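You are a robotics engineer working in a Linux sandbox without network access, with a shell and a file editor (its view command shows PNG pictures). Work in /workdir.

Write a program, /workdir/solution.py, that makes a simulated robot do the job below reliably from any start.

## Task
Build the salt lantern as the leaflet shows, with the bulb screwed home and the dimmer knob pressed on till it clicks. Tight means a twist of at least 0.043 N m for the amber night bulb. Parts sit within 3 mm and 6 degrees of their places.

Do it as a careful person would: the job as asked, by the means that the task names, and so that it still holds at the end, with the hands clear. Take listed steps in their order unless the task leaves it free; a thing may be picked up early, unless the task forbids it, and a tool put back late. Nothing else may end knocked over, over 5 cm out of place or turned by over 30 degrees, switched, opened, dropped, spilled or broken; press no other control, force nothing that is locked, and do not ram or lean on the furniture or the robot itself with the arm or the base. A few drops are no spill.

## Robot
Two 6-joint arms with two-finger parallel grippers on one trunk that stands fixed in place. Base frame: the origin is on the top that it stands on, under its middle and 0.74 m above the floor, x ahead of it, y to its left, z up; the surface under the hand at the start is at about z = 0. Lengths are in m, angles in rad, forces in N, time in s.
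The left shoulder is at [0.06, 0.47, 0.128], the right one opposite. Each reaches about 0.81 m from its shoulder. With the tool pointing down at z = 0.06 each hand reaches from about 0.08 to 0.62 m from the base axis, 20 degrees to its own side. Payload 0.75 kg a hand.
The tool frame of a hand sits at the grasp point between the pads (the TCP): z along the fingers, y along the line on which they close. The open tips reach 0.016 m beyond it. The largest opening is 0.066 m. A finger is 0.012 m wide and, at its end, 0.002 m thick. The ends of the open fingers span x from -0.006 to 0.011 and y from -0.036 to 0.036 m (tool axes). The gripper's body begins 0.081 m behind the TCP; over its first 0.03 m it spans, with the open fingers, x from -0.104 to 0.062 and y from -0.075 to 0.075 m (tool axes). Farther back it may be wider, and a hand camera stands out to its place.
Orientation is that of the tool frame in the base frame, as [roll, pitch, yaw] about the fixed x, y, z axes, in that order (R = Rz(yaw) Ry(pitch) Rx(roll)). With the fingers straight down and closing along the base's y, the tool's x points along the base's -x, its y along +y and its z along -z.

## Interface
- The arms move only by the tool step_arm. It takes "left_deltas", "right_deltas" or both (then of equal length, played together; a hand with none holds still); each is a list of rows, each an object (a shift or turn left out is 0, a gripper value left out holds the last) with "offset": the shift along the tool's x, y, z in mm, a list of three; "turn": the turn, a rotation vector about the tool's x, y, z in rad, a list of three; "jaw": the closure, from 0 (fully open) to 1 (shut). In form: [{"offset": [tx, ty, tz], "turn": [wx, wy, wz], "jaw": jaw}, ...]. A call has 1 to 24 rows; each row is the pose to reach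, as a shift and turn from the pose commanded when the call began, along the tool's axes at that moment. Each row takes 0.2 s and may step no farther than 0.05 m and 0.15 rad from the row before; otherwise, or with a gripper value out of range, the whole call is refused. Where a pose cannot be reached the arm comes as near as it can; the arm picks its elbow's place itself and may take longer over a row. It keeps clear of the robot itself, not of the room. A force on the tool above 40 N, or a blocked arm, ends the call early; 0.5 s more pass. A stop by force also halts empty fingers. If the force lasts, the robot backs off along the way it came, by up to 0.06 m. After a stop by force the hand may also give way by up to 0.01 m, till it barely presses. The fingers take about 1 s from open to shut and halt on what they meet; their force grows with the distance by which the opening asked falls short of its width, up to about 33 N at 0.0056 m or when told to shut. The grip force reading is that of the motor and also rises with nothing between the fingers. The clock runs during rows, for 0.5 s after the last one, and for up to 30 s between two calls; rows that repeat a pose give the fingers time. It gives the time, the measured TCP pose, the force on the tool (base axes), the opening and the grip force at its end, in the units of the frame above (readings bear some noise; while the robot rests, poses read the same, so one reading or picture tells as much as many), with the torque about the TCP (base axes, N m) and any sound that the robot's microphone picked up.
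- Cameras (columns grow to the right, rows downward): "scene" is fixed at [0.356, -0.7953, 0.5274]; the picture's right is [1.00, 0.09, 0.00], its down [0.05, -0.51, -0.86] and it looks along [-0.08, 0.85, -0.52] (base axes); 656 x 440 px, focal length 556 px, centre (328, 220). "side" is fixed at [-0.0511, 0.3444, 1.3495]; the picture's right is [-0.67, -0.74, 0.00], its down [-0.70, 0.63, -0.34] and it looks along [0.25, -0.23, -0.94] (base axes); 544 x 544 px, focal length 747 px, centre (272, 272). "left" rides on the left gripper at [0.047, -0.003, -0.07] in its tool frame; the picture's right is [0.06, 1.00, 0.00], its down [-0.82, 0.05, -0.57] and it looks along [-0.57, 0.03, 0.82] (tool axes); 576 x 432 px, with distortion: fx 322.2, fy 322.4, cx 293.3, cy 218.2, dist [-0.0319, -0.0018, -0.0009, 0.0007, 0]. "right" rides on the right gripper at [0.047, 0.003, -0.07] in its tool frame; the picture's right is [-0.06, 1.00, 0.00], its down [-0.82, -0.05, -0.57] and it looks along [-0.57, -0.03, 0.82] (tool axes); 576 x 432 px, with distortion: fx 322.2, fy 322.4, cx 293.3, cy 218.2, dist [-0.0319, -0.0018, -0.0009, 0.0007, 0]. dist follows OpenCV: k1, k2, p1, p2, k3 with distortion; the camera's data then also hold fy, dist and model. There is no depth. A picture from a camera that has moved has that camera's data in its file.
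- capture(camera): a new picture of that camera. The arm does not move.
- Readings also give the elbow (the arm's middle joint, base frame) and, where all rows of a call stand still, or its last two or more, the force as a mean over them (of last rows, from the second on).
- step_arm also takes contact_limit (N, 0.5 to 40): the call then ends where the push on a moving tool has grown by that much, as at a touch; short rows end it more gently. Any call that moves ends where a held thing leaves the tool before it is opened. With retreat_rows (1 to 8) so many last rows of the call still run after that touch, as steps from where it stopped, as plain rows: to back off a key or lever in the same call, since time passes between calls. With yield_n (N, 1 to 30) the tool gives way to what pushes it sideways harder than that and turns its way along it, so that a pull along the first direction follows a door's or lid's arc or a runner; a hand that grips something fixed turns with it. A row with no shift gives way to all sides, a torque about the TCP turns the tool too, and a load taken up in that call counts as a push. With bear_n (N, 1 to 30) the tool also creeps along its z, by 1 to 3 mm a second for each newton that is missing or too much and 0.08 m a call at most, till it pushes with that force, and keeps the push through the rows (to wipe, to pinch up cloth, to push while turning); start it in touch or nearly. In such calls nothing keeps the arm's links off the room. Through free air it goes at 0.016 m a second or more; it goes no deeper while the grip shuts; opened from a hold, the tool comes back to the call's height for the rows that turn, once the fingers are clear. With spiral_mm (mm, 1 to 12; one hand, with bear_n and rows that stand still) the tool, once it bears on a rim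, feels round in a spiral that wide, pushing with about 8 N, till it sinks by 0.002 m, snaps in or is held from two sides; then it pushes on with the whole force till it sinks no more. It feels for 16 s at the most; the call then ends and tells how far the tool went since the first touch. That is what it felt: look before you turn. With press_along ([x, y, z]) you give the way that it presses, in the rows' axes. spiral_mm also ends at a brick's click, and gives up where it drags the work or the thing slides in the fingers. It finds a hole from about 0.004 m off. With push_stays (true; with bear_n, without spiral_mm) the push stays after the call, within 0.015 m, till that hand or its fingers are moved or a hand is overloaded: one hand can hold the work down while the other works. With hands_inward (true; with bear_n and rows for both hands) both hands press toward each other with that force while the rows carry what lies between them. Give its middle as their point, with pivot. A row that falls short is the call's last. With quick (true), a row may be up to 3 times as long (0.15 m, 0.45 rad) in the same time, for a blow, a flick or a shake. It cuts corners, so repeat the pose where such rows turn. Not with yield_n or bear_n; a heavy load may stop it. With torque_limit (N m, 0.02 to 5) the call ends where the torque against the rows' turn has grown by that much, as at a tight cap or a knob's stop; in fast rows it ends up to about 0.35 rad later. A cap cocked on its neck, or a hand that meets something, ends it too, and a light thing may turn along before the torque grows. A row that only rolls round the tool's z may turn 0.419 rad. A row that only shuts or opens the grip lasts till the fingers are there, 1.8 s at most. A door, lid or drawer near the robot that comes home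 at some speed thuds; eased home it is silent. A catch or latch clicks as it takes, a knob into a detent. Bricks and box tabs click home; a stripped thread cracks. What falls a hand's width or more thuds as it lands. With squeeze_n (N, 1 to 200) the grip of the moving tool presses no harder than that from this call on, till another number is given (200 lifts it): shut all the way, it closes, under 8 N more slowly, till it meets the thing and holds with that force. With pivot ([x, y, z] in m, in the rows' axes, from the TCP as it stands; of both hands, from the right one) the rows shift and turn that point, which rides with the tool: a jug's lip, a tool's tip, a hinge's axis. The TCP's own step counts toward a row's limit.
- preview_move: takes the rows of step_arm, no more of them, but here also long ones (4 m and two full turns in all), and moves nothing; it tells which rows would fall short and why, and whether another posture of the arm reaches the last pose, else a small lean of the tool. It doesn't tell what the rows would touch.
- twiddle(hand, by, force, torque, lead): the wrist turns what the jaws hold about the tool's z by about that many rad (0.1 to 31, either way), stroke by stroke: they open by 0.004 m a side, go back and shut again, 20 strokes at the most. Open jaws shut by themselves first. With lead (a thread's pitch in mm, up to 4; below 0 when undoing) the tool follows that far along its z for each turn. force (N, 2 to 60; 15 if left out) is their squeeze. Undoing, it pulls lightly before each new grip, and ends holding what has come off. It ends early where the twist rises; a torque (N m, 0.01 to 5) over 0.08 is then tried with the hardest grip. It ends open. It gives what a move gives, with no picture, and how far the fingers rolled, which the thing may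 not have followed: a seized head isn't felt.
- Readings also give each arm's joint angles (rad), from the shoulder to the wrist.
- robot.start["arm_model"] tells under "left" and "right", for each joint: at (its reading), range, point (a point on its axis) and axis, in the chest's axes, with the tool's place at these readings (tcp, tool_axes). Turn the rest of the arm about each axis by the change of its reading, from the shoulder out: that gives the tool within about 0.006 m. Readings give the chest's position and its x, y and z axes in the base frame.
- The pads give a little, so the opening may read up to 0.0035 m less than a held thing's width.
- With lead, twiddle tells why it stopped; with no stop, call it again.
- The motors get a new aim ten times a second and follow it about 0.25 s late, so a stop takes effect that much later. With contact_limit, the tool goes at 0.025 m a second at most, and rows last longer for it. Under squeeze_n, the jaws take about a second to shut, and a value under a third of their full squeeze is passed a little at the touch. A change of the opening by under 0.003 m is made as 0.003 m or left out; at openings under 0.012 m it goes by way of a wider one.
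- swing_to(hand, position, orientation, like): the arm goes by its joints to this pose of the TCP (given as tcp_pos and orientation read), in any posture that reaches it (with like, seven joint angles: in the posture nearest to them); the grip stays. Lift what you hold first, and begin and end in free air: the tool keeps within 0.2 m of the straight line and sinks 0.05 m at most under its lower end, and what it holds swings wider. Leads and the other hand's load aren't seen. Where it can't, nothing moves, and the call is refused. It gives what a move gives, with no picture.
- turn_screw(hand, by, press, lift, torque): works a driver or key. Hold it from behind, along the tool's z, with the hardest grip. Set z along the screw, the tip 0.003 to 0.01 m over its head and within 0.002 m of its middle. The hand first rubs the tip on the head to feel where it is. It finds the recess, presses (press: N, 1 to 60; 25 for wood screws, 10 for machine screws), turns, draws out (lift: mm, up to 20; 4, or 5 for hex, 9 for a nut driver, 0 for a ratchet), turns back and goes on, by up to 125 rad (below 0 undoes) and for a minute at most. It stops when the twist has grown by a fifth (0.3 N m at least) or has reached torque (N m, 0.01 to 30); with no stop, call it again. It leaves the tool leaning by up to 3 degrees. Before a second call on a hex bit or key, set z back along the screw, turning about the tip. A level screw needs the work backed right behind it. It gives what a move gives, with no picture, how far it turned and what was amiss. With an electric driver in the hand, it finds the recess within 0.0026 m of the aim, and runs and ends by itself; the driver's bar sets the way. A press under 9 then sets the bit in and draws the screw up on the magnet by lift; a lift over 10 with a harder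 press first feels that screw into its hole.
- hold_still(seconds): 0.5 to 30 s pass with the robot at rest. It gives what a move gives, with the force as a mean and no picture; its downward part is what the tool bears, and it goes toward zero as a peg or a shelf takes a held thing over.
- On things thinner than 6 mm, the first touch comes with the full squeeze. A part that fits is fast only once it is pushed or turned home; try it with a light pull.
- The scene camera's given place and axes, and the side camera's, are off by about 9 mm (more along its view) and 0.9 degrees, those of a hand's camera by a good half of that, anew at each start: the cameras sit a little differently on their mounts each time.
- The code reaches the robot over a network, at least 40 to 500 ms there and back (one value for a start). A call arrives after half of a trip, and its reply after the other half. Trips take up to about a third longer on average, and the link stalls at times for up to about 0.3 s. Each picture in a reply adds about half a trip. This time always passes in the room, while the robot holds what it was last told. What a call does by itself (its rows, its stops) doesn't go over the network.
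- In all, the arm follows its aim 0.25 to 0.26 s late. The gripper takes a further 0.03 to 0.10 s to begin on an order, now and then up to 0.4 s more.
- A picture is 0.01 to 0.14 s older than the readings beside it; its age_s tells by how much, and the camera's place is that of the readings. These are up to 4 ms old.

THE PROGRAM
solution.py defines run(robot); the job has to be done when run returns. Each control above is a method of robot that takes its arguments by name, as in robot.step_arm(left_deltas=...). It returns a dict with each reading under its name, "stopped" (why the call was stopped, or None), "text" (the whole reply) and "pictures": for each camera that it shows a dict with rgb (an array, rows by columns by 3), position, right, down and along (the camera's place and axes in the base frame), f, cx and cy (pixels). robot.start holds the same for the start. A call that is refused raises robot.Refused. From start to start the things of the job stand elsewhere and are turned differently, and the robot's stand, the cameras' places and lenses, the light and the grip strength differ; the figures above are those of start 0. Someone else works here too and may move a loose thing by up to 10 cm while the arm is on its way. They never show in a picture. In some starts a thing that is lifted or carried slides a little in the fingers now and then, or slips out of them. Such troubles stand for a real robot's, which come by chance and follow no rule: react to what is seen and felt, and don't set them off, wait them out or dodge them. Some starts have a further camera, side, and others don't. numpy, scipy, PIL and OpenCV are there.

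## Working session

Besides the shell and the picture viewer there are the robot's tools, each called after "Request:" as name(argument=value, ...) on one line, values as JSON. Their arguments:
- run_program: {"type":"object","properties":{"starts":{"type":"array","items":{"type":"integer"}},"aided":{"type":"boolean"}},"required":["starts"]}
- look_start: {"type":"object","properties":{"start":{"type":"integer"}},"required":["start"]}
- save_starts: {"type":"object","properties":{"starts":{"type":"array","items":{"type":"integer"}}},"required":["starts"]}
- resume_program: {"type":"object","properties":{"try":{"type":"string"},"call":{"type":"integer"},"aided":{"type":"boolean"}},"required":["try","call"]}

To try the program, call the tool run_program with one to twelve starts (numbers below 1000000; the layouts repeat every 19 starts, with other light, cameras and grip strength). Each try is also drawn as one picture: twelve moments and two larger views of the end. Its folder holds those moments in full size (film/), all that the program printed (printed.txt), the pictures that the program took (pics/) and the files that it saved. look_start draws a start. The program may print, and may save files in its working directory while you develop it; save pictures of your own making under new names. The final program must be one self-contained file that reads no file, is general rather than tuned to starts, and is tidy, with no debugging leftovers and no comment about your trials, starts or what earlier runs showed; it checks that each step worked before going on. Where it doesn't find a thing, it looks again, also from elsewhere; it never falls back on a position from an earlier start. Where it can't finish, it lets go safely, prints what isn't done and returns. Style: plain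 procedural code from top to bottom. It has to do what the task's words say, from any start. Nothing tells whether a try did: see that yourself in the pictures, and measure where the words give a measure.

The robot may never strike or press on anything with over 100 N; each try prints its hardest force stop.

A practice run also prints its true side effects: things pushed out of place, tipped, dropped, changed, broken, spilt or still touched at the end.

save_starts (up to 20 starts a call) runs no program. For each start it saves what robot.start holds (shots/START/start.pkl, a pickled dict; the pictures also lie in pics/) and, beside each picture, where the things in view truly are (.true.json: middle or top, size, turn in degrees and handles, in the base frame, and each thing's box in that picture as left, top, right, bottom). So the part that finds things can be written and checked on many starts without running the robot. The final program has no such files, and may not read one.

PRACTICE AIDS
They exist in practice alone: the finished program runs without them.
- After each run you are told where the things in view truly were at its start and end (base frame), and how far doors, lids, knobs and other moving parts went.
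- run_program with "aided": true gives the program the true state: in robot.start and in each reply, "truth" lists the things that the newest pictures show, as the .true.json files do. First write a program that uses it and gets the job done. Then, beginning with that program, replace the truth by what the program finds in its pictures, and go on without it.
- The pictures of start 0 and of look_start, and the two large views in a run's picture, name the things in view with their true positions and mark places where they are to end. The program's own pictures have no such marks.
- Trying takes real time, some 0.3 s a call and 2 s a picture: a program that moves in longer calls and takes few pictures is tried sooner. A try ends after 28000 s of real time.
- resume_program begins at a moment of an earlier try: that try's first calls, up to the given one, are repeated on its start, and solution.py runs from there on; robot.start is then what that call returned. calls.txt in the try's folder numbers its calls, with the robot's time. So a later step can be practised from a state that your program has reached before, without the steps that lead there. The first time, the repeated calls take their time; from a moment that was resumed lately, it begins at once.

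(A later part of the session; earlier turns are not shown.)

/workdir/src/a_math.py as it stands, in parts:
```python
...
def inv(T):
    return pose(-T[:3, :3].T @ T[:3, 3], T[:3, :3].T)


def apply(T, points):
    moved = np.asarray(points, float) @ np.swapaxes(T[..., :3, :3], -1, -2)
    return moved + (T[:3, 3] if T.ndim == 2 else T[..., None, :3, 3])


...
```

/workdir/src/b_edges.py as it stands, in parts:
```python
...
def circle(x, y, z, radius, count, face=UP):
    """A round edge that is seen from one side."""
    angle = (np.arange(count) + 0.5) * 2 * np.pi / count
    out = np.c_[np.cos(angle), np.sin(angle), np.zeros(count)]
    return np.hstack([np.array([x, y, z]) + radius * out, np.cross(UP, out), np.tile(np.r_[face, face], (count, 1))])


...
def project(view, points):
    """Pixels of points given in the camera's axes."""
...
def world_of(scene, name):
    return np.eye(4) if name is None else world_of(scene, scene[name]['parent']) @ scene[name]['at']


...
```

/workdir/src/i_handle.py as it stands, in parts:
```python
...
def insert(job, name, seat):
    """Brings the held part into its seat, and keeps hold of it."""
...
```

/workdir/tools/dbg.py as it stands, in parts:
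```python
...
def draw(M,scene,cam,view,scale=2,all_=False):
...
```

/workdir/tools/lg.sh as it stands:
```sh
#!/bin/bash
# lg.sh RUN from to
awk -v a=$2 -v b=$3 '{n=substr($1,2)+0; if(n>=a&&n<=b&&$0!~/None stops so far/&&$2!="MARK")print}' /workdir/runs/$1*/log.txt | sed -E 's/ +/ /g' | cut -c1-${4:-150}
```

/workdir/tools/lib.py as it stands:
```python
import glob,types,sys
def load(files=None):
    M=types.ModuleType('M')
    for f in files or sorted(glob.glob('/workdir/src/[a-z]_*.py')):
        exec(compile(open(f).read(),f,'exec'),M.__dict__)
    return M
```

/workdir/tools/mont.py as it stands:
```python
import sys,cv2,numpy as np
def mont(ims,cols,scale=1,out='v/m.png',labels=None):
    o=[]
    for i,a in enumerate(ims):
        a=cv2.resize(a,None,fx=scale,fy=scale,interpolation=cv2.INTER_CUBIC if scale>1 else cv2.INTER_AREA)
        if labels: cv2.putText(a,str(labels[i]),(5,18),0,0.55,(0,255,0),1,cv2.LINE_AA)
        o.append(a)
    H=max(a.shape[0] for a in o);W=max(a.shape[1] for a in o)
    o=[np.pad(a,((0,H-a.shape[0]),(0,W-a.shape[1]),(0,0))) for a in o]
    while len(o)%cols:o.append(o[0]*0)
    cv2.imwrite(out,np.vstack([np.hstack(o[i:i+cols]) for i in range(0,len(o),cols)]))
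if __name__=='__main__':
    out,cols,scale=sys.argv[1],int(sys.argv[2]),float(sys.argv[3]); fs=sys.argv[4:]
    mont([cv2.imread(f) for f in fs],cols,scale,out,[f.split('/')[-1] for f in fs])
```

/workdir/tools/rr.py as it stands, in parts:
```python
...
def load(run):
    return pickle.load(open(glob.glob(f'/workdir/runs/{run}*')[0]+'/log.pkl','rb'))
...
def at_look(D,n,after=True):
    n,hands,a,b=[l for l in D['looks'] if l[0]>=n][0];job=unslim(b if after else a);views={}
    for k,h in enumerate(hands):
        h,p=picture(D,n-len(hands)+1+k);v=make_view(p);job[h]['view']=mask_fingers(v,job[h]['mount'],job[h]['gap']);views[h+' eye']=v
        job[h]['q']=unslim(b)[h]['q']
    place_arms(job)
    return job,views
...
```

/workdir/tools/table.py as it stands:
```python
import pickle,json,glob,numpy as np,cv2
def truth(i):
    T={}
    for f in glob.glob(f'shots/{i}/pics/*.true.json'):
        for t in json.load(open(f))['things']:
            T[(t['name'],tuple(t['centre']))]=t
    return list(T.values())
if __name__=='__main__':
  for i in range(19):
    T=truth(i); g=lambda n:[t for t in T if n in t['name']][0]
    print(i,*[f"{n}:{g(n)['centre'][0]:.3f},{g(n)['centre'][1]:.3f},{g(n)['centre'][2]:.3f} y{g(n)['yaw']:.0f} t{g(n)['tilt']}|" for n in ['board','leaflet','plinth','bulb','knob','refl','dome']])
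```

View /workdir/runs/022_start35/film.png

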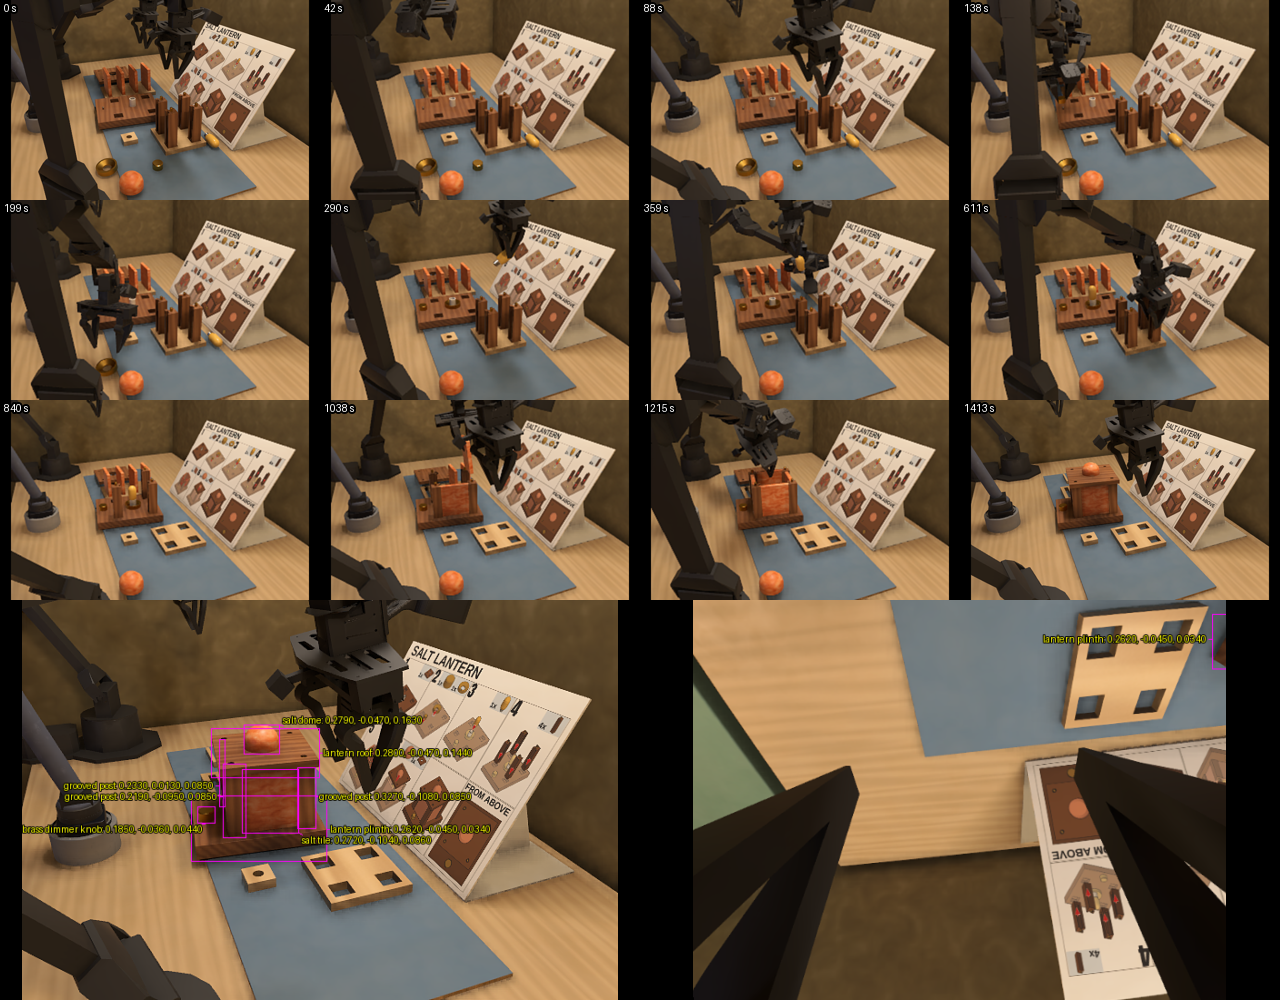

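```bash
cd /workdir && cat > /tmp/a.py <<'E'
import sys;sys.path.insert(0,'/workdir/tools')
from rr import *
from table import truth
ims=[];lab=[]
for i in range(19):
    s=pickle.load(open(f'shots/{i}/start.pkl','rb'));b=[t for t in truth(i) if 'board' in t['name']][0]['centre']
    p=s['pictures']['scene'];a=np.ascontiguousarray(np.asarray(p['rgb'])[:,:,::-1]);R=np.array([p['right'],p['down'],p['along']])
    for dy,col in((0.60,(0,255,0)),(0.70,(255,255,0))):
        P=np.array([(x,b[1]+dy,0) for x in np.linspace(-.1,.9,30)]);c=(P-p['position'])@R.T;px=c[:,:2]/c[:,2:]*p['f']+(p['cx'],p['cy'])
        for u in px: cv2.circle(a,tuple(int(v) for v in u),2,col,-1)
    ims.append(cv2.convertScaleAbs(a[:240],alpha=1.4));lab.append(f'{i} {b[0]:.2f} {b[1]:.2f}')
mont(ims,4,.62,'v/a.png',lab)
E
python3 /tmp/a.py
```

```text
(no output)
```

View /workdir/v/a.png

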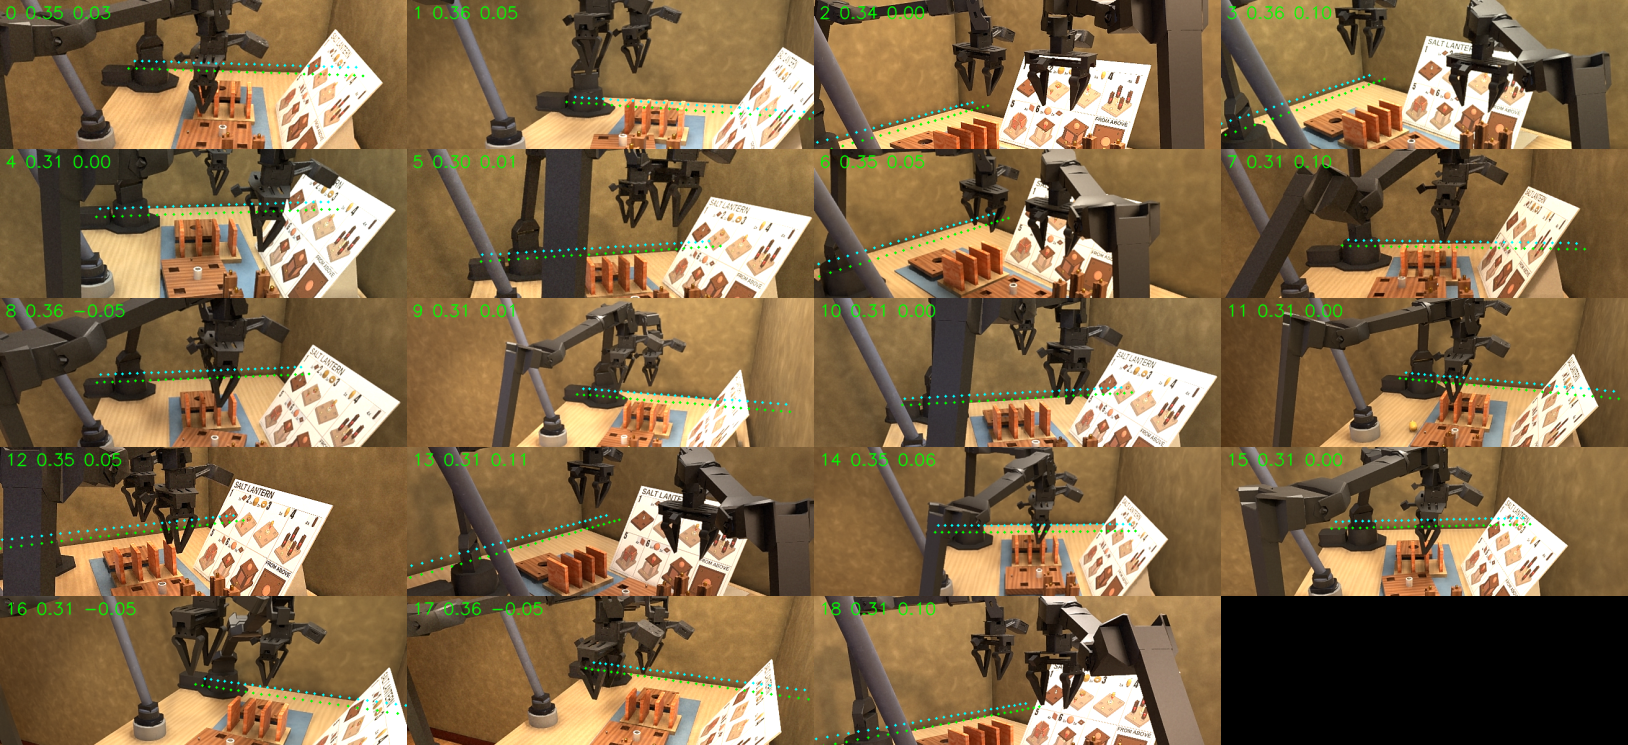

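```bash
cd /workdir && bash tools/lg.sh 022_start33 456 495 170; python3 tools/rr.py 022_start33 473 476 481 484 487 492 -c 4 -s 1.0 -x 100 40 500 340 >/dev/null
```

```text
[456] PICK dome right tilt 20 z 18
[460] eye dome [ 1.2 4.5 1.8 0.1 -0.2 -0. ] 1.00/81
[462] eye dome [-0.1 -0.1 0.3 -0.5 -0.4 0. ] 1.00/79
[465] got [ 0.7 0. -0.1] F [-0.6 1.1 7.6] gap 53.2
[467] look ('right',) [False] board:0.97/31 dome:0.94/62
[467] look off slip [-0.1 -0. 0.1 -0. 0.7 0. ] 0.94/62
[471] carry off [-0.2 1.2 -5.6 1.1 0.1 -0.1] F [-3. -5.6 -3.7] gap 53.2
[472] carry off [ 0.3 -0.4 -0.7 -0.2 -0.1 -0.1] F [-1. -4.3 -2.4] gap 53.2
[474] look off [ 0.6 -0.7 -0.8 1.2 0.7 -0.1] slip [-0.1 -0.1 0. -1.1 -0.5 -0.4] 0.90/135
[475] carry off [ 0.3 -0.7 3. -0.3 -0.4 -0.1] F [-2.5 -4.9 -0.1] gap 53.2
[477] look ('right', 'left') [False, True] board:0.99/142 post2:0.62/40 plinth:1.00/119 dome:0.85/117
[477] look off [ 0.6 0. 2.8 2.8 -1.7 0. ] slip [-0. -0. 0.1 -0.7 -3.8 -0.2] 0.85/117
[477] ENTER dome False 2.19
[479] carry off [ 0.2 -0.3 -9.9 1.3 -0.3 0. ] F [ 2.5 6.6 -1.3] gap 53.2
[480] carry off [ 0.9 0.5 -0.4 0.1 -0.2 0.1] F [-2.5 -5.3 -3. ] gap 53.2
[482] look off [ 0.5 0.3 -0.1 -1.2 0.8 0.1] slip [-0. -0.1 -0. -1.2 -2.4 -0.5] 0.90/135
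[483] carry off [ 0.2 -0.1 2.5 -0.3 0. 0.1] F [-2.3 -5.2 -1. ] gap 53.2
[485] look ('right', 'left') [False, True] board:0.99/141 post2:0.72/40 plinth:0.99/119 dome:0.88/113
[485] look off [ 0.6 -0.1 2.3 0.5 -1.5 0. ] slip [ 0. -0.1 0.1 -0.1 -3.5 -0. ] 0.88/113
[485] ENTER dome True 2.67
[486] carry off [ 0.5 -1.1 3.4 -0.2 0. -0.1] F [2.1 4.5 2.5] gap 53.2
[488] look ('right', 'left') [False, True] board:0.99/140 post2:0.72/40 post3:0.77/44 plinth:0.99/118 dome:0.85/117
[488] look off [ 0.7 -0.4 3.3 1.4 -0.7 -0.3] slip [ 0.1 0. 0.1 0.1 -5.3 0.2] 0.85/117
[492] BUILT dome 0 [-0.3 0.5 2.4 0. -0.8 -0. ] 0.53/163
[495] END cpu 71.08
```

View /workdir/v/a.png

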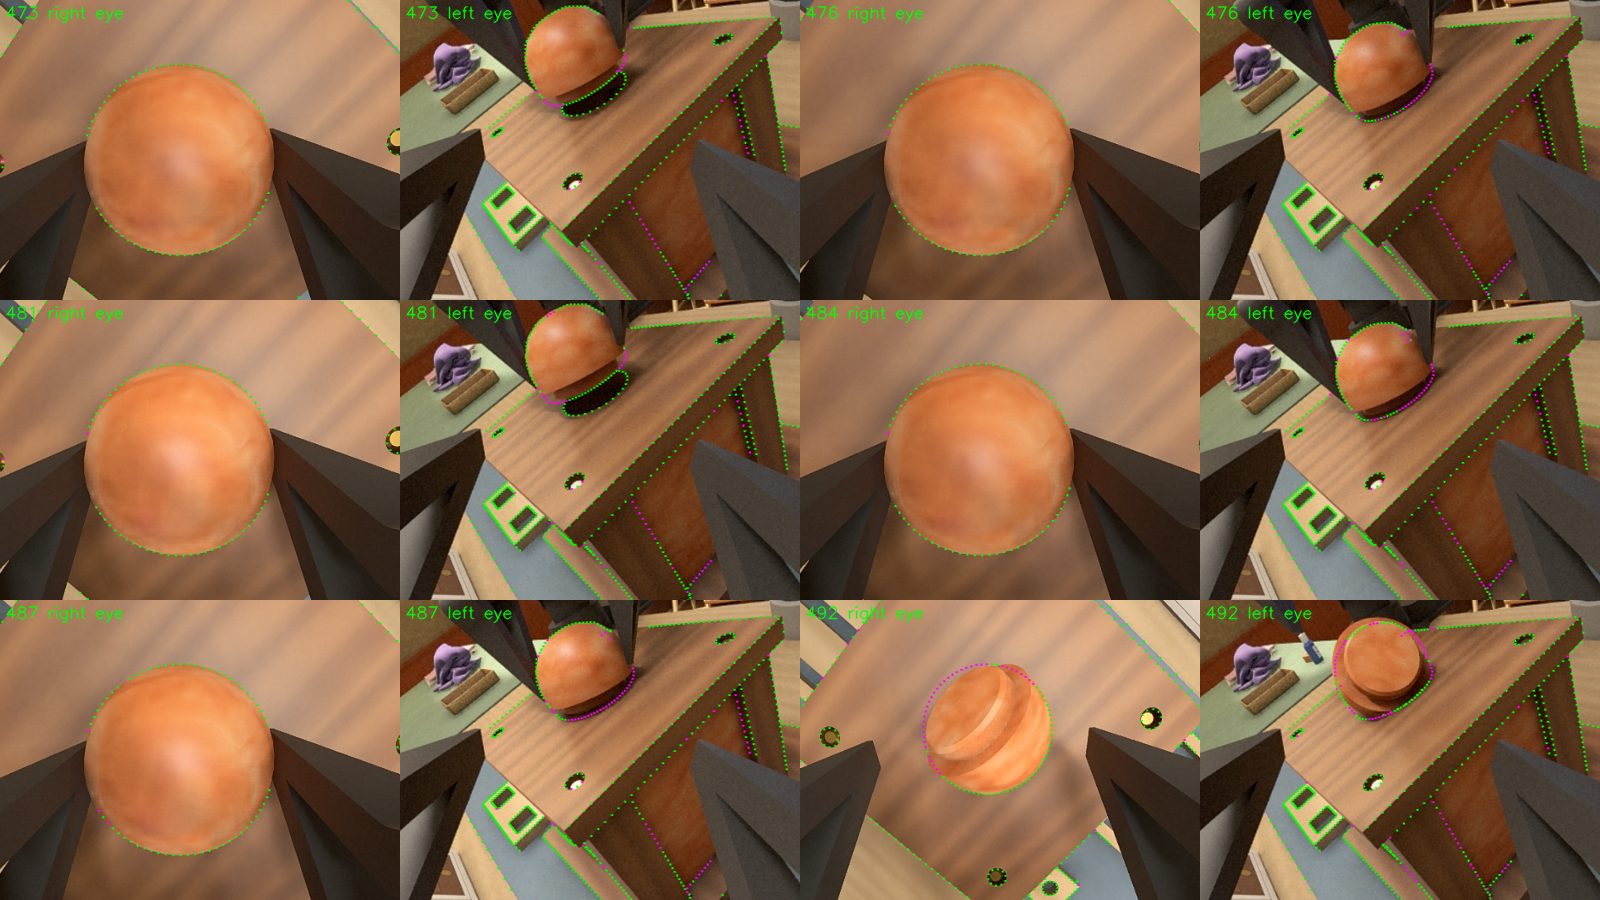

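```bash
cd /workdir && cat > /tmp/a.py <<'E'
import sys;sys.path.insert(0,'/workdir/tools')
from rr import *
ims=[];lab=[]
for run,ns in (('022_start33',(474,477,488)),('022_start32',(488,492,500)),('022_start40',(493,496,505))):
    D=load(run)
    for n in ns:
        job,views=at_look(D,n)
        e='left eye'
        if e not in views: continue
        v=views[e];c=project(v,apply(inv(world_of(job['scene'],e))@world_of(job['scene'],'dome'),np.array([[0,0,.015]])))[0]
        a=dbg.draw(M,job['scene'],e,v,3.2);x,y=(c*3.2).astype(int)
        ims.append(a[max(0,y-200):y+200,max(0,x-240):x+240]);lab.append(f'{run[-2:]} {n}')
mont(ims,3,1,'v/a.png',lab)
E
python3 /tmp/a.py; cat tools/dbg.py; sed -n 1,140p src/b_edges.py
```

```text
import numpy as np,cv2
def draw(M,scene,cam,view,scale=2,all_=False):
    a=cv2.resize(np.ascontiguousarray(view['rgb'][:,:,::-1]),None,fx=scale,fy=scale,interpolation=cv2.INTER_CUBIC)
    a=(255*(a/255.)**0.8).astype(np.uint8)
    for p in M.match(scene,{cam:view},3):
        gap,bel,spots,seen,_=M.misfit(scene,{cam:view},p,0.9)
        px=(M.project(view,seen)+0.5)*scale-0.5
        for (x,y),b in zip(px,bel):
            cv2.circle(a,(int(x*8),int(y*8)),int(8*0.55*scale),(0,255,0) if b>0.5 else (255,0,255),-1,cv2.LINE_AA,3)
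    return a
def rectify(M,view,cam,T,x0,x1,y0,y1,z,ppm=4,grid=10):
    xs=np.arange(x0,x1,1/ppm)+0.5/ppm;ys=np.arange(y1,y0,-1/ppm)-0.5/ppm
    X,Y=np.meshgrid(xs,ys);P=np.stack([X/1000,Y/1000,np.full_like(X,z)],-1)
    px=M.project(view,M.apply(M.inv(cam)@T,P)).astype(np.float32)
    a=cv2.remap(np.ascontiguousarray(view['rgb'][:,:,::-1]),px[...,0],px[...,1],cv2.INTER_CUBIC)
    a=(255*(a/255.)**0.8).astype(np.uint8)
    if grid:
        b=a.copy()
        for x in np.arange(np.ceil(x0/grid)*grid,x1,grid):
            i=int((x-x0)*ppm);b[:,i]=(0,255,255) if x==0 else (255,255,0)
            if x%(2*grid)==0: cv2.putText(a,f'{x:.0f}',(i+1,a.shape[0]-3),0,0.35,(255,255,255),1); cv2.putText(b,f'{x:.0f}',(i+1,a.shape[0]-3),0,0.35,(255,255,255),1)
        for y in np.arange(np.floor(y0/grid+1)*grid,y1,grid):
            i=int((y1-y)*ppm);b[i]=(0,255,255) if y==0 else (255,255,0)
            if y%(2*grid)==0: cv2.putText(a,f'{y:.0f}',(1,i-1),0,0.35,(255,255,255),1);cv2.putText(b,f'{y:.0f}',(1,i-1),0,0.35,(255,255,255),1)
        a=cv2.addWeighted(a,0.65,b,0.35,0)
    return a
# ---------------------------------------------------------------- shapes: edges to look for, solids that hide them

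def edge(a, b, face, other, step=2.5 * MM):
    """Rows of point, tangent and the normals of the two faces that meet there."""
    a, b = np.asarray(a, float), np.asarray(b, float)
    count = int(np.clip(np.linalg.norm(b - a) / step + 0.37, 2, 40))
    part = (np.arange(count)[:, None] + 0.75) / (count + 0.5)
    return np.hstack([a + part * (b - a), np.tile(np.r_[unit(b - a), face, other], (count, 1))])


def rectangle(x, y, wide, deep):
    return [(x + sx * wide / 2, y + sy * deep / 2) for sx, sy in ((-1, -1), (1, -1), (1, 1), (-1, 1))]


def prism(outline, low, high, step=2.5 * MM, foot=True):
    """The edges of an upright prism whose outline runs anticlockwise."""
    ring = np.array([(x, y, 0.0) for x, y in outline])
    out = unit(np.cross(np.roll(ring, -1, 0) - ring, UP))
    rows = []
    for i, (a, b) in enumerate(zip(ring, np.roll(ring, -1, 0))):
        rows.append(edge(a + high * UP, b + high * UP, UP, out[i], step))
        if foot:
            rows.append(edge(a + low * UP, b + low * UP, -UP, out[i], step))
        if np.cross(out[i - 1], out[i])[2] > 0:
            rows.append(edge(a + low * UP, a + high * UP, out[i - 1], out[i], 1.6 * step))
    return np.vstack(rows)


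def pit(outline, z, step=2.5 * MM):
    """The rim of a hole with straight sides."""
    ring = np.array([(x, y, z) for x, y in outline])
    return np.vstack([edge(a, b, UP, UP, step) for a, b in zip(ring, np.roll(ring, -1, 0))])


def circle(x, y, z, radius, count, face=UP):
    """A round edge that is seen from one side."""
    angle = (np.arange(count) + 0.5) * 2 * np.pi / count
    out = np.c_[np.cos(angle), np.sin(angle), np.zeros(count)]
    return np.hstack([np.array([x, y, z]) + radius * out, np.cross(UP, out), np.tile(np.r_[face, face], (count, 1))])


def lathe(x, y, profile, step=2 * MM):
    """A convex turned body, given as (radius, z): its corners and the spacing of the points on its contour."""
    angle = np.arange(48) * np.pi / 24
    return np.vstack([np.c_[x + r * np.cos(angle), y + r * np.sin(angle), np.full(48, z)] for r, z in profile]), step


def block(x, y, wide, deep, low, high, round_=False):
    return (x, y, (low + high) / 2, wide / 2, deep / 2, (high - low) / 2, round_)


def rod(x, y, radius, low, high):
    return block(x, y, 2 * radius, 2 * radius, low, high, True)


def shape(edges=(), solids=(), turned=(), rounding=0.0):
    return {'edges': np.vstack([np.zeros((0, 12)), *edges]), 'solids': np.array(solids, float).reshape(-1, 7),
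            'turned': turned, 'rounding': rounding}


def outline_of(form, eye):
    """The points and tangents of a shape's edges and contours that face an eye, in the shape's axes."""
    rows = form['edges']
    ray = unit(eye - rows[:, :3])
    a, b = (ray * rows[:, 6:9]).sum(1), (ray * rows[:, 9:12]).sum(1)
    low, high = np.minimum(a, b), np.maximum(a, b)
    out, grazed = rows[:, 6:9] + rows[:, 9:12], unit(np.cross(rows[:, 3:6], ray))
    bulge = np.where(low[:, None] > 0, unit(out), grazed * np.sign((grazed * out).sum(1))[:, None])
    keep = (high > 0.04) & ~((low > 0) & (low < 0.09))
    points, tangents = [(rows[:, :3] + form['rounding'] * (bulge - out))[keep]], [rows[keep, 3:6]]
    for corners, step in form['turned']:
        ahead = corners.mean(0) - eye
        side = unit(np.cross(ahead, (0.31, 0.53, 0.79)))
        plane = (corners - eye) @ np.column_stack([side, unit(np.cross(ahead, side))])
        plane *= ahead @ ahead / np.maximum((corners - eye) @ ahead, 1e-6)[:, None]
        hull = cv2.convexHull(np.float32(plane / MM), returnPoints=False).ravel()
        hull = np.r_[hull, hull[0]]
        run = np.r_[0, np.cumsum(np.linalg.norm(np.diff(plane[hull], axis=0), axis=1))]
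        at = np.linspace(0, run[-1], int(np.clip(run[-1] / step, 8, 200)), endpoint=False) + step / 3
        points.append(np.column_stack([np.interp(at, run, corners[hull, k]) for k in range(3)]))
        tangents.append(unit(np.diff(corners[hull], axis=0))[np.minimum(np.searchsorted(run, at), len(run) - 1) - 1])
    return np.vstack(points), np.vstack(tangents)


def hidden_by(solids, points, eye, grow):
    """Which of the lines from the points to the eye cross one of the solids."""
    if not len(solids) or not len(points):
        return np.zeros(len(points), bool)
    start = points[:, None, :] - solids[None, :, :3]
    way = (eye - points)[:, None, :] + 1e-12
    half = np.maximum(solids[None, :, 3:6] + grow, 1e-5)
    t0, t1 = (-half - start) / way, (half - start) / way
    enter, leave = np.minimum(t0, t1).max(2), np.maximum(t0, t1).min(2)
    a = (way[..., :2] ** 2).sum(2)
    b = (way[..., :2] * start[..., :2]).sum(2)
    root = b * b - a * ((start[..., :2] ** 2).sum(2) - half[..., 0] ** 2)
    width = np.sqrt(np.maximum(root, 0))
    is_round = solids[None, :, 6] > 0
    enter = np.where(is_round, np.maximum(enter, (-b - width) / a), enter)
    leave = np.where(is_round, np.minimum(leave, (-b + width) / a), leave)
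    return (np.maximum(enter, 0) < np.minimum(leave, 1)).any(1)


# ---------------------------------------------------------------- pictures

def make_view(picture):
    rgb = np.asarray(picture['rgb'])
    image = cv2.GaussianBlur(rgb.astype(np.float32), (0, 0), 0.6)
    axes = np.column_stack([picture['right'], picture['down'], picture['along']]).astype(float)
    u, _, v = np.linalg.svd(axes)
    return {'rgb': rgb, 'image': image, 'given': pose(picture['position'], u @ v),
            'focal': np.array([picture['f'], picture.get('fy', picture['f'])], float),
            'centre': np.array([picture['cx'], picture['cy']], float) - 0.5,
            'dist': np.asarray(picture.get('dist', np.zeros(5)), float),
            'blind': np.zeros(rgb.shape[:2], np.uint8)}


def project(view, points):
    """Pixels of points given in the camera's axes."""
    xy = points[..., :2] / np.maximum(points[..., 2:], 1e-3)
    k1, k2, p1, p2, k3 = view['dist'][:5]
    x, y = xy[..., 0], xy[..., 1]
    r2 = np.minimum(x * x + y * y, 2.0)
    gain = 1 + r2 * (k1 + r2 * (k2 + r2 * k3))
    bent = np.stack([x * gain + 2 * p1 * x * y + p2 * (r2 + 2 * x * x),
                     y * gain + 2 * p2 * x * y + p1 * (r2 + 2 * y * y)], -1)
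    return bent * view['focal'] + view['centre']


def rays(view, pixels):
    """Directions, in the camera's axes and at depth one, of pixels."""
    pixels = np.asarray(pixels, float)
    out = np.concatenate([(pixels - view['centre']) / view['focal'], np.ones(pixels.shape[:-1] + (1,))], -1)
    for _ in range(4):
        out[..., :2] += (pixels - project(view, out)) / view['focal']
    return out


def on_level(view, camera, pixels, z):
    way = rays(view, pixels) @ camera[:3, :3].T
```

View /workdir/v/a.png

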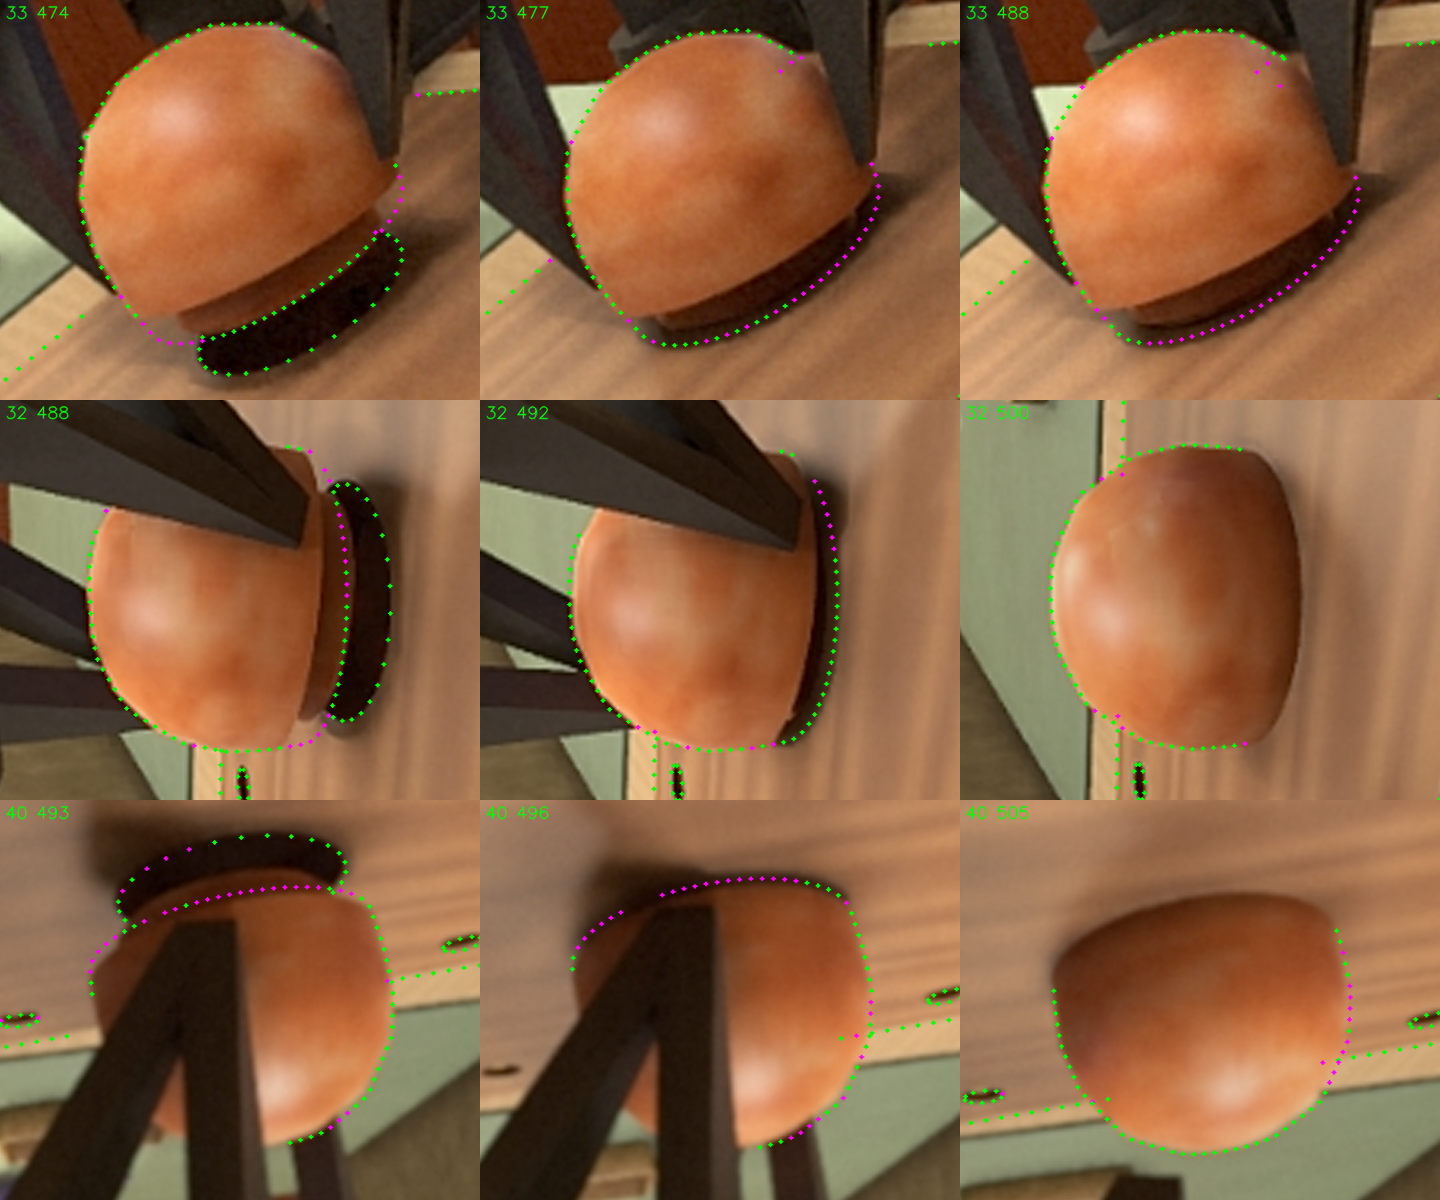

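```bash
cd /workdir && cat > /tmp/a.py <<'E'
import sys;sys.path.insert(0,'/workdir/tools')
from rr import *
np.set_printoptions(precision=3,suppress=True,linewidth=200)
D=load('022_start33')
for c in D['calls']:
    if 478<=c[0]<=493:
        print(c[0],c[1],*([c[3]['time'],len(c[2].get('right_deltas',[])),c[3]['right_joint angles'],c[3]['right_force'],c[3]['right_tcp_pos'],c[3]['right_finger_gap'],np.array(c[2]['right_deltas'][-1]['offset']).round(1) if 'right_deltas' in c[2] else ''] if c[1]!='capture' else [[(t['centre'],t['tilt']) for t in c[3].get('truth',[]) if 'dome' in t['name']]]))
E
python3 /tmp/a.py; cat tools/bundle.py | head -60; sed -n 140,376p src/b_edges.py | grep -n "^def "
```

```text
478 step_arm 1163.5 8 [1.108, 0.668, 0.0, 0.761, -0.108, 1.391, -2.801] [-2.8, -5.6, -3.6] [0.3433, 0.0508, 0.1799] 0.0532 [  5.6  -2.3 -16. ]
479 step_arm 1166.1 10 [1.1, 0.552, 0.0, 0.995, -0.098, 1.164, -2.784] [2.5, 6.6, -1.3] [0.344, 0.0487, 0.1794] 0.0532 [  2.2   5.8 -13.8]
480 step_arm 1168.1 7 [1.108, 0.56, 0.0, 0.983, -0.122, 1.185, -2.777] [-2.5, -5.3, -3.0] [0.3428, 0.048, 0.1771] 0.0532 [-6.5 -2.2 15.7]
481 capture [([0.345, 0.055, 0.178], 13)]
482 capture [([0.345, 0.055, 0.178], 13)]
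483 step_arm 1172.0 13 [1.11, 0.614, 0.0, 0.911, -0.126, 1.258, -2.784] [-2.1, -6.3, -0.5] [0.3438, 0.0492, 0.1673] 0.0532 [-4.1  0.1 12. ]
484 capture [([0.346, 0.056, 0.168], 10)]
485 capture [([0.346, 0.056, 0.168], 10)]
486 step_arm 1174.7 7 [1.122, 0.606, 0.0, 0.93, -0.159, 1.236, -2.768] [1.6, 5.1, 3.5] [0.3437, 0.0501, 0.1678] 0.0532 [  1.6   0.6 -10.3]
487 capture [([0.345, 0.056, 0.168], 11)]
488 capture [([0.345, 0.056, 0.168], 11)]
489 step_arm 1177.4 2 [1.122, 0.604, 0.0, 0.932, -0.159, 1.234, -2.768] [1.1, 1.7, 1.2] [0.3439, 0.05, 0.1683] 0.0659 [0. 0. 0.]
490 step_arm 1180.4 12 [1.127, 0.593, 0.0, 0.801, -0.157, 1.375, -2.787] [0.8, 1.0, -1.6] [0.3387, 0.0446, 0.2121] 0.0659 [ 13.1  -0.4 -51.7]
491 capture [([0.347, 0.052, 0.163], 124)]
492 capture [([0.347, 0.052, 0.163], 124)]
493 step_arm 1186.7 24 [0.656, -0.089, 0.0, 1.44, -0.098, 1.52, -1.079] [1.9, 2.5, 2.0] [0.3719, -0.2545, 0.3058] 0.0659 [-133.6  240.2 -148.1]
import numpy as np
from scipy.spatial import cKDTree
def step(M,problems,models,G,keys,sd,reach=3,blur=0.9):
    """one Gauss-Newton step on shared shape parameters, frames marginalised"""
    F0=models(G);Fs=[models({**G,k:G[k]+1e-3}) for k in keys]
    H=np.diag(1/np.array([sd.get(k,3.) for k in keys])**2);b=np.zeros(len(keys))
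    for scene,views in problems:
        free=[n for n,f in scene.items() if f['doubt'].any()];slot={n:slice(6*i,6*i+6) for i,n in enumerate(free)}
        st=np.concatenate([1/np.maximum(scene[n]['doubt'],1e-7)**2 for n in free]);N=len(st);K=len(keys)
        A=np.zeros((N+K,N+K));A[:N,:N]=np.diag(st);g=np.zeros(N+K)
        g[:N]=-st*np.concatenate([M.six_of(M.inv(scene[n]['guess'])@scene[n]['at']) for n in free])
        fr={n:M.world_of(scene,n) for n in free}
        for pair in M.match(scene,views,reach):
            gap,bel,spots,seen,cam=M.misfit(scene,views,pair,blur)
            sl=pair['normals']*views[pair['camera']]['focal']/seen[:,2:];sl=np.c_[sl,-(sl*seen[:,:2]).sum(1)/seen[:,2]]@cam[:3,:3].T
            rows=np.zeros((len(gap),N+K))
            for sg,end in((1,pair['name']),(-1,pair['camera'])):
                for n in M.chain(scene,end):
                    if n in slot:
                        R,o=fr[n][:3,:3],fr[n][:3,3];rows[:,slot[n]]+=sg*np.hstack([sl@R,np.cross(spots-o,sl)@R])
            kind=scene[pair['name']].get('kind')
            if kind in F0:
                W=M.world_of(scene,pair['name']);eye=(M.inv(W)@cam)[:3,3]
                for j,F in enumerate(Fs):
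                    if np.array_equal(F[kind]['edges'],F0[kind]['edges']) and all(np.array_equal(a[0],b[0]) for a,b in zip(F[kind]['turned'],F0[kind]['turned'])): continue
                    P=M.outline_of(F[kind],eye)[0];d,i=cKDTree(P).query(pair['points'])
                    dp=(P[i]-pair['points'])*(d<5e-6)[:,None]/1e-3
                    rows[:,N+j]=((dp@W[:3,:3].T)*sl).sum(1)
            w=bel/(0.7+0.5*blur)**2
            A+=rows.T@(rows*w[:,None]);g+=rows.T@(w*gap)
        X=np.linalg.solve(A[:N,:N],np.c_[A[:N,N:],g[:N]])
        H+=A[N:,N:]-A[N:,:N]@X[:,:-1];b+=g[N:]-A[N:,:N]@X[:,-1]
    d=np.linalg.solve(H,b);s=np.sqrt(np.diag(np.linalg.inv(H)))
    G=dict(G)
    for k,x in zip(keys,d): G[k]+=x
    F=models(G)
    for scene,_ in problems:
        for f in scene.values():
            if f.get('kind') in F: f['form']=F[f['kind']]
    return G,dict(zip(keys,s))
5:def in_sight(view, pixels, border=4):
12:def sample(image, pixels):
18:def edge_peaks(view, pixels, normals, reach):
41:def frame(at, doubt=0.0, form=None, parent=None, use=1.0):
46:def doubt_of(across, along, lean, spin):
51:def chain(scene, name):
55:def world_of(scene, name):
59:def visible_edges(scene, camera_name, view):
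85:def match(scene, views, reach):
95:def misfit(scene, views, pair, blur):
106:def fit(scene, views, reaches=(8, 4, 3)):
145:def edge_maps(view, slack):
167:def edge_score(view, pixels, normals, slack):
176:def best_few(scores, places, apart, count):
185:def camera_guesses(scene, camera_name, view, span, roll, stray=0.0, count=5):
208:def from_above(view, camera, z, xs, ys):
216:def search(view, camera, marks, z, yaws, area, count, slack=3, cell=2 * MM):
```

```bash
cd /workdir && sed -n 180,286p src/b_edges.py
```

```text
def frame(at, doubt=0.0, form=None, parent=None, use=1.0):
    return {'at': at.copy(), 'guess': at.copy(), 'doubt': np.zeros(6) + doubt, 'form': form,
            'parent': parent, 'use': use}


def doubt_of(across, along, lean, spin):
    """A doubt from millimetres across and along z, and degrees of lean and of spin about z."""
    return np.array([across * MM, across * MM, along * MM, lean * DEG, lean * DEG, spin * DEG])


def chain(scene, name):
    return [] if name is None else [name] + chain(scene, scene[name]['parent'])


def world_of(scene, name):
    return np.eye(4) if name is None else world_of(scene, scene[name]['parent']) @ scene[name]['at']


def visible_edges(scene, camera_name, view):
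    """For each shape in use: its unhidden edge points (own axes), their pixels and normals in the picture."""
    camera = world_of(scene, camera_name)
    things = {n: inv(camera) @ world_of(scene, n) for n, f in scene.items()
              if f['form'] is not None and n not in chain(scene, camera_name)}
    backs = {n: inv(T) for n, T in things.items()}
    found = {}
    for name, T in things.items():
        if not scene[name]['use'] or scene[name].get('only in', camera_name) != camera_name:
            continue
        points, tangents = outline_of(scene[name]['form'], backs[name][:3, 3])
        seen = apply(T, points)
        pixels = project(view, seen)
        way = project(view, apply(T, points + tangents * 1e-4)) - pixels
        keep = (seen[:, 2] > 0.02) & in_sight(view, pixels)
        keep &= np.linalg.norm(way, axis=1) * seen[:, 2] / view['focal'][0] > 0.12e-4
        for other, back in backs.items():
            if keep.any():
                keep[keep] = ~hidden_by(scene[other]['form']['solids'], apply(back, seen[keep]), back[:3, 3],
                                        -0.3 * MM if other == name else -0.1 * MM)
        if keep.any():
            way = unit(way[keep])
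            found[name] = (points[keep], pixels[keep], np.c_[way[:, 1], -way[:, 0]])
    return found


def match(scene, views, reach):
    pairs = []
    for camera_name, view in views.items():
        for name, (points, pixels, normals) in visible_edges(scene, camera_name, view).items():
            offsets, clear = edge_peaks(view, pixels, normals, reach)
            pairs.append({'camera': camera_name, 'name': name, 'points': points, 'normals': normals,
                          'steps': (pixels * normals).sum(1)[:, None] + offsets, 'clear': clear})
    return pairs


def misfit(scene, views, pair, blur):
    """Per edge point: how far the likeliest colour step lies from it, and the belief in that step."""
    camera = world_of(scene, pair['camera'])
    spots = apply(world_of(scene, pair['name']), pair['points'])
    seen = apply(inv(camera), spots)
    gaps = pair['steps'] - (project(views[pair['camera']], seen) * pair['normals']).sum(1)[:, None]
    odds = pair['clear'] * np.exp(-0.5 * (gaps / blur) ** 2)
    total = odds.sum(1)
    return (odds * gaps).sum(1) / (total + 1e-9), total / (total + 0.15), spots, seen, camera


def fit(scene, views, reaches=(8, 4, 3)):
    """Moves the doubted frames till their shapes' edges lie on the colour steps of the pictures.
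    Leaves in each frame its 'support' (the share of its edge points that found a step), the 'count' of
    these points and the 'spread' (covariance) that is left."""
    free = [n for n, f in scene.items() if f['doubt'].any()]
    slot = {n: slice(6 * i, 6 * i + 6) for i, n in enumerate(free)}
    stiffness = np.concatenate([1 / np.maximum(scene[n]['doubt'], 1e-7) ** 2 for n in free] + [np.zeros(0)])
    normal, pairs = np.diag(stiffness), []
    for reach in reaches:
        pairs = match(scene, views, reach)
        for blur in np.geomspace(reach / 2, max(0.8, reach / 5), 4) if free else ():
            normal = np.diag(stiffness)
            pull = -stiffness * np.concatenate([six_of(inv(scene[n]['guess']) @ scene[n]['at']) for n in free])
            frames = {n: world_of(scene, n) for n in free}
            for pair in pairs:
                gap, belief, spots, seen, camera = misfit(scene, views, pair, blur)
                slope = pair['normals'] * views[pair['camera']]['focal'] / seen[:, 2:]
                slope = np.c_[slope, -(slope * seen[:, :2]).sum(1) / seen[:, 2]] @ camera[:3, :3].T
                rows = np.zeros((len(gap), len(stiffness)))
                for sign, end in ((1, pair['name']), (-1, pair['camera'])):
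                    for n in chain(scene, end):
                        if n in slot:
                            R, origin = frames[n][:3, :3], frames[n][:3, 3]
                            rows[:, slot[n]] += sign * np.hstack([slope @ R, np.cross(spots - origin, slope) @ R])
                weight = belief * scene[pair['name']]['use'] / (0.7 + 0.5 * blur) ** 2
                normal += rows.T @ (rows * weight[:, None])
                pull += rows.T @ (weight * gap)
            step = np.linalg.solve(normal, pull)
            for n in free:
                scene[n]['at'] = scene[n]['at'] @ nudge(step[slot[n]])
    spread = np.linalg.inv(normal) if free else None
    for name, f in scene.items():
        beliefs = [misfit(scene, views, p, 0.9)[1] for p in pairs if name in (p['name'], p['camera'])]
        beliefs = np.concatenate(beliefs + [np.zeros(0)])
        f['count'] = len(beliefs)
        f['support'] = float((beliefs > 0.5).mean()) if len(beliefs) else 0.0
        f['spread'] = spread[slot[name], slot[name]] if name in slot else np.zeros((6, 6))


def edge_maps(view, slack):
    """For eight directions, a picture of how clear an edge of that direction lies within slack pixels."""
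    key = ('maps', slack)
```

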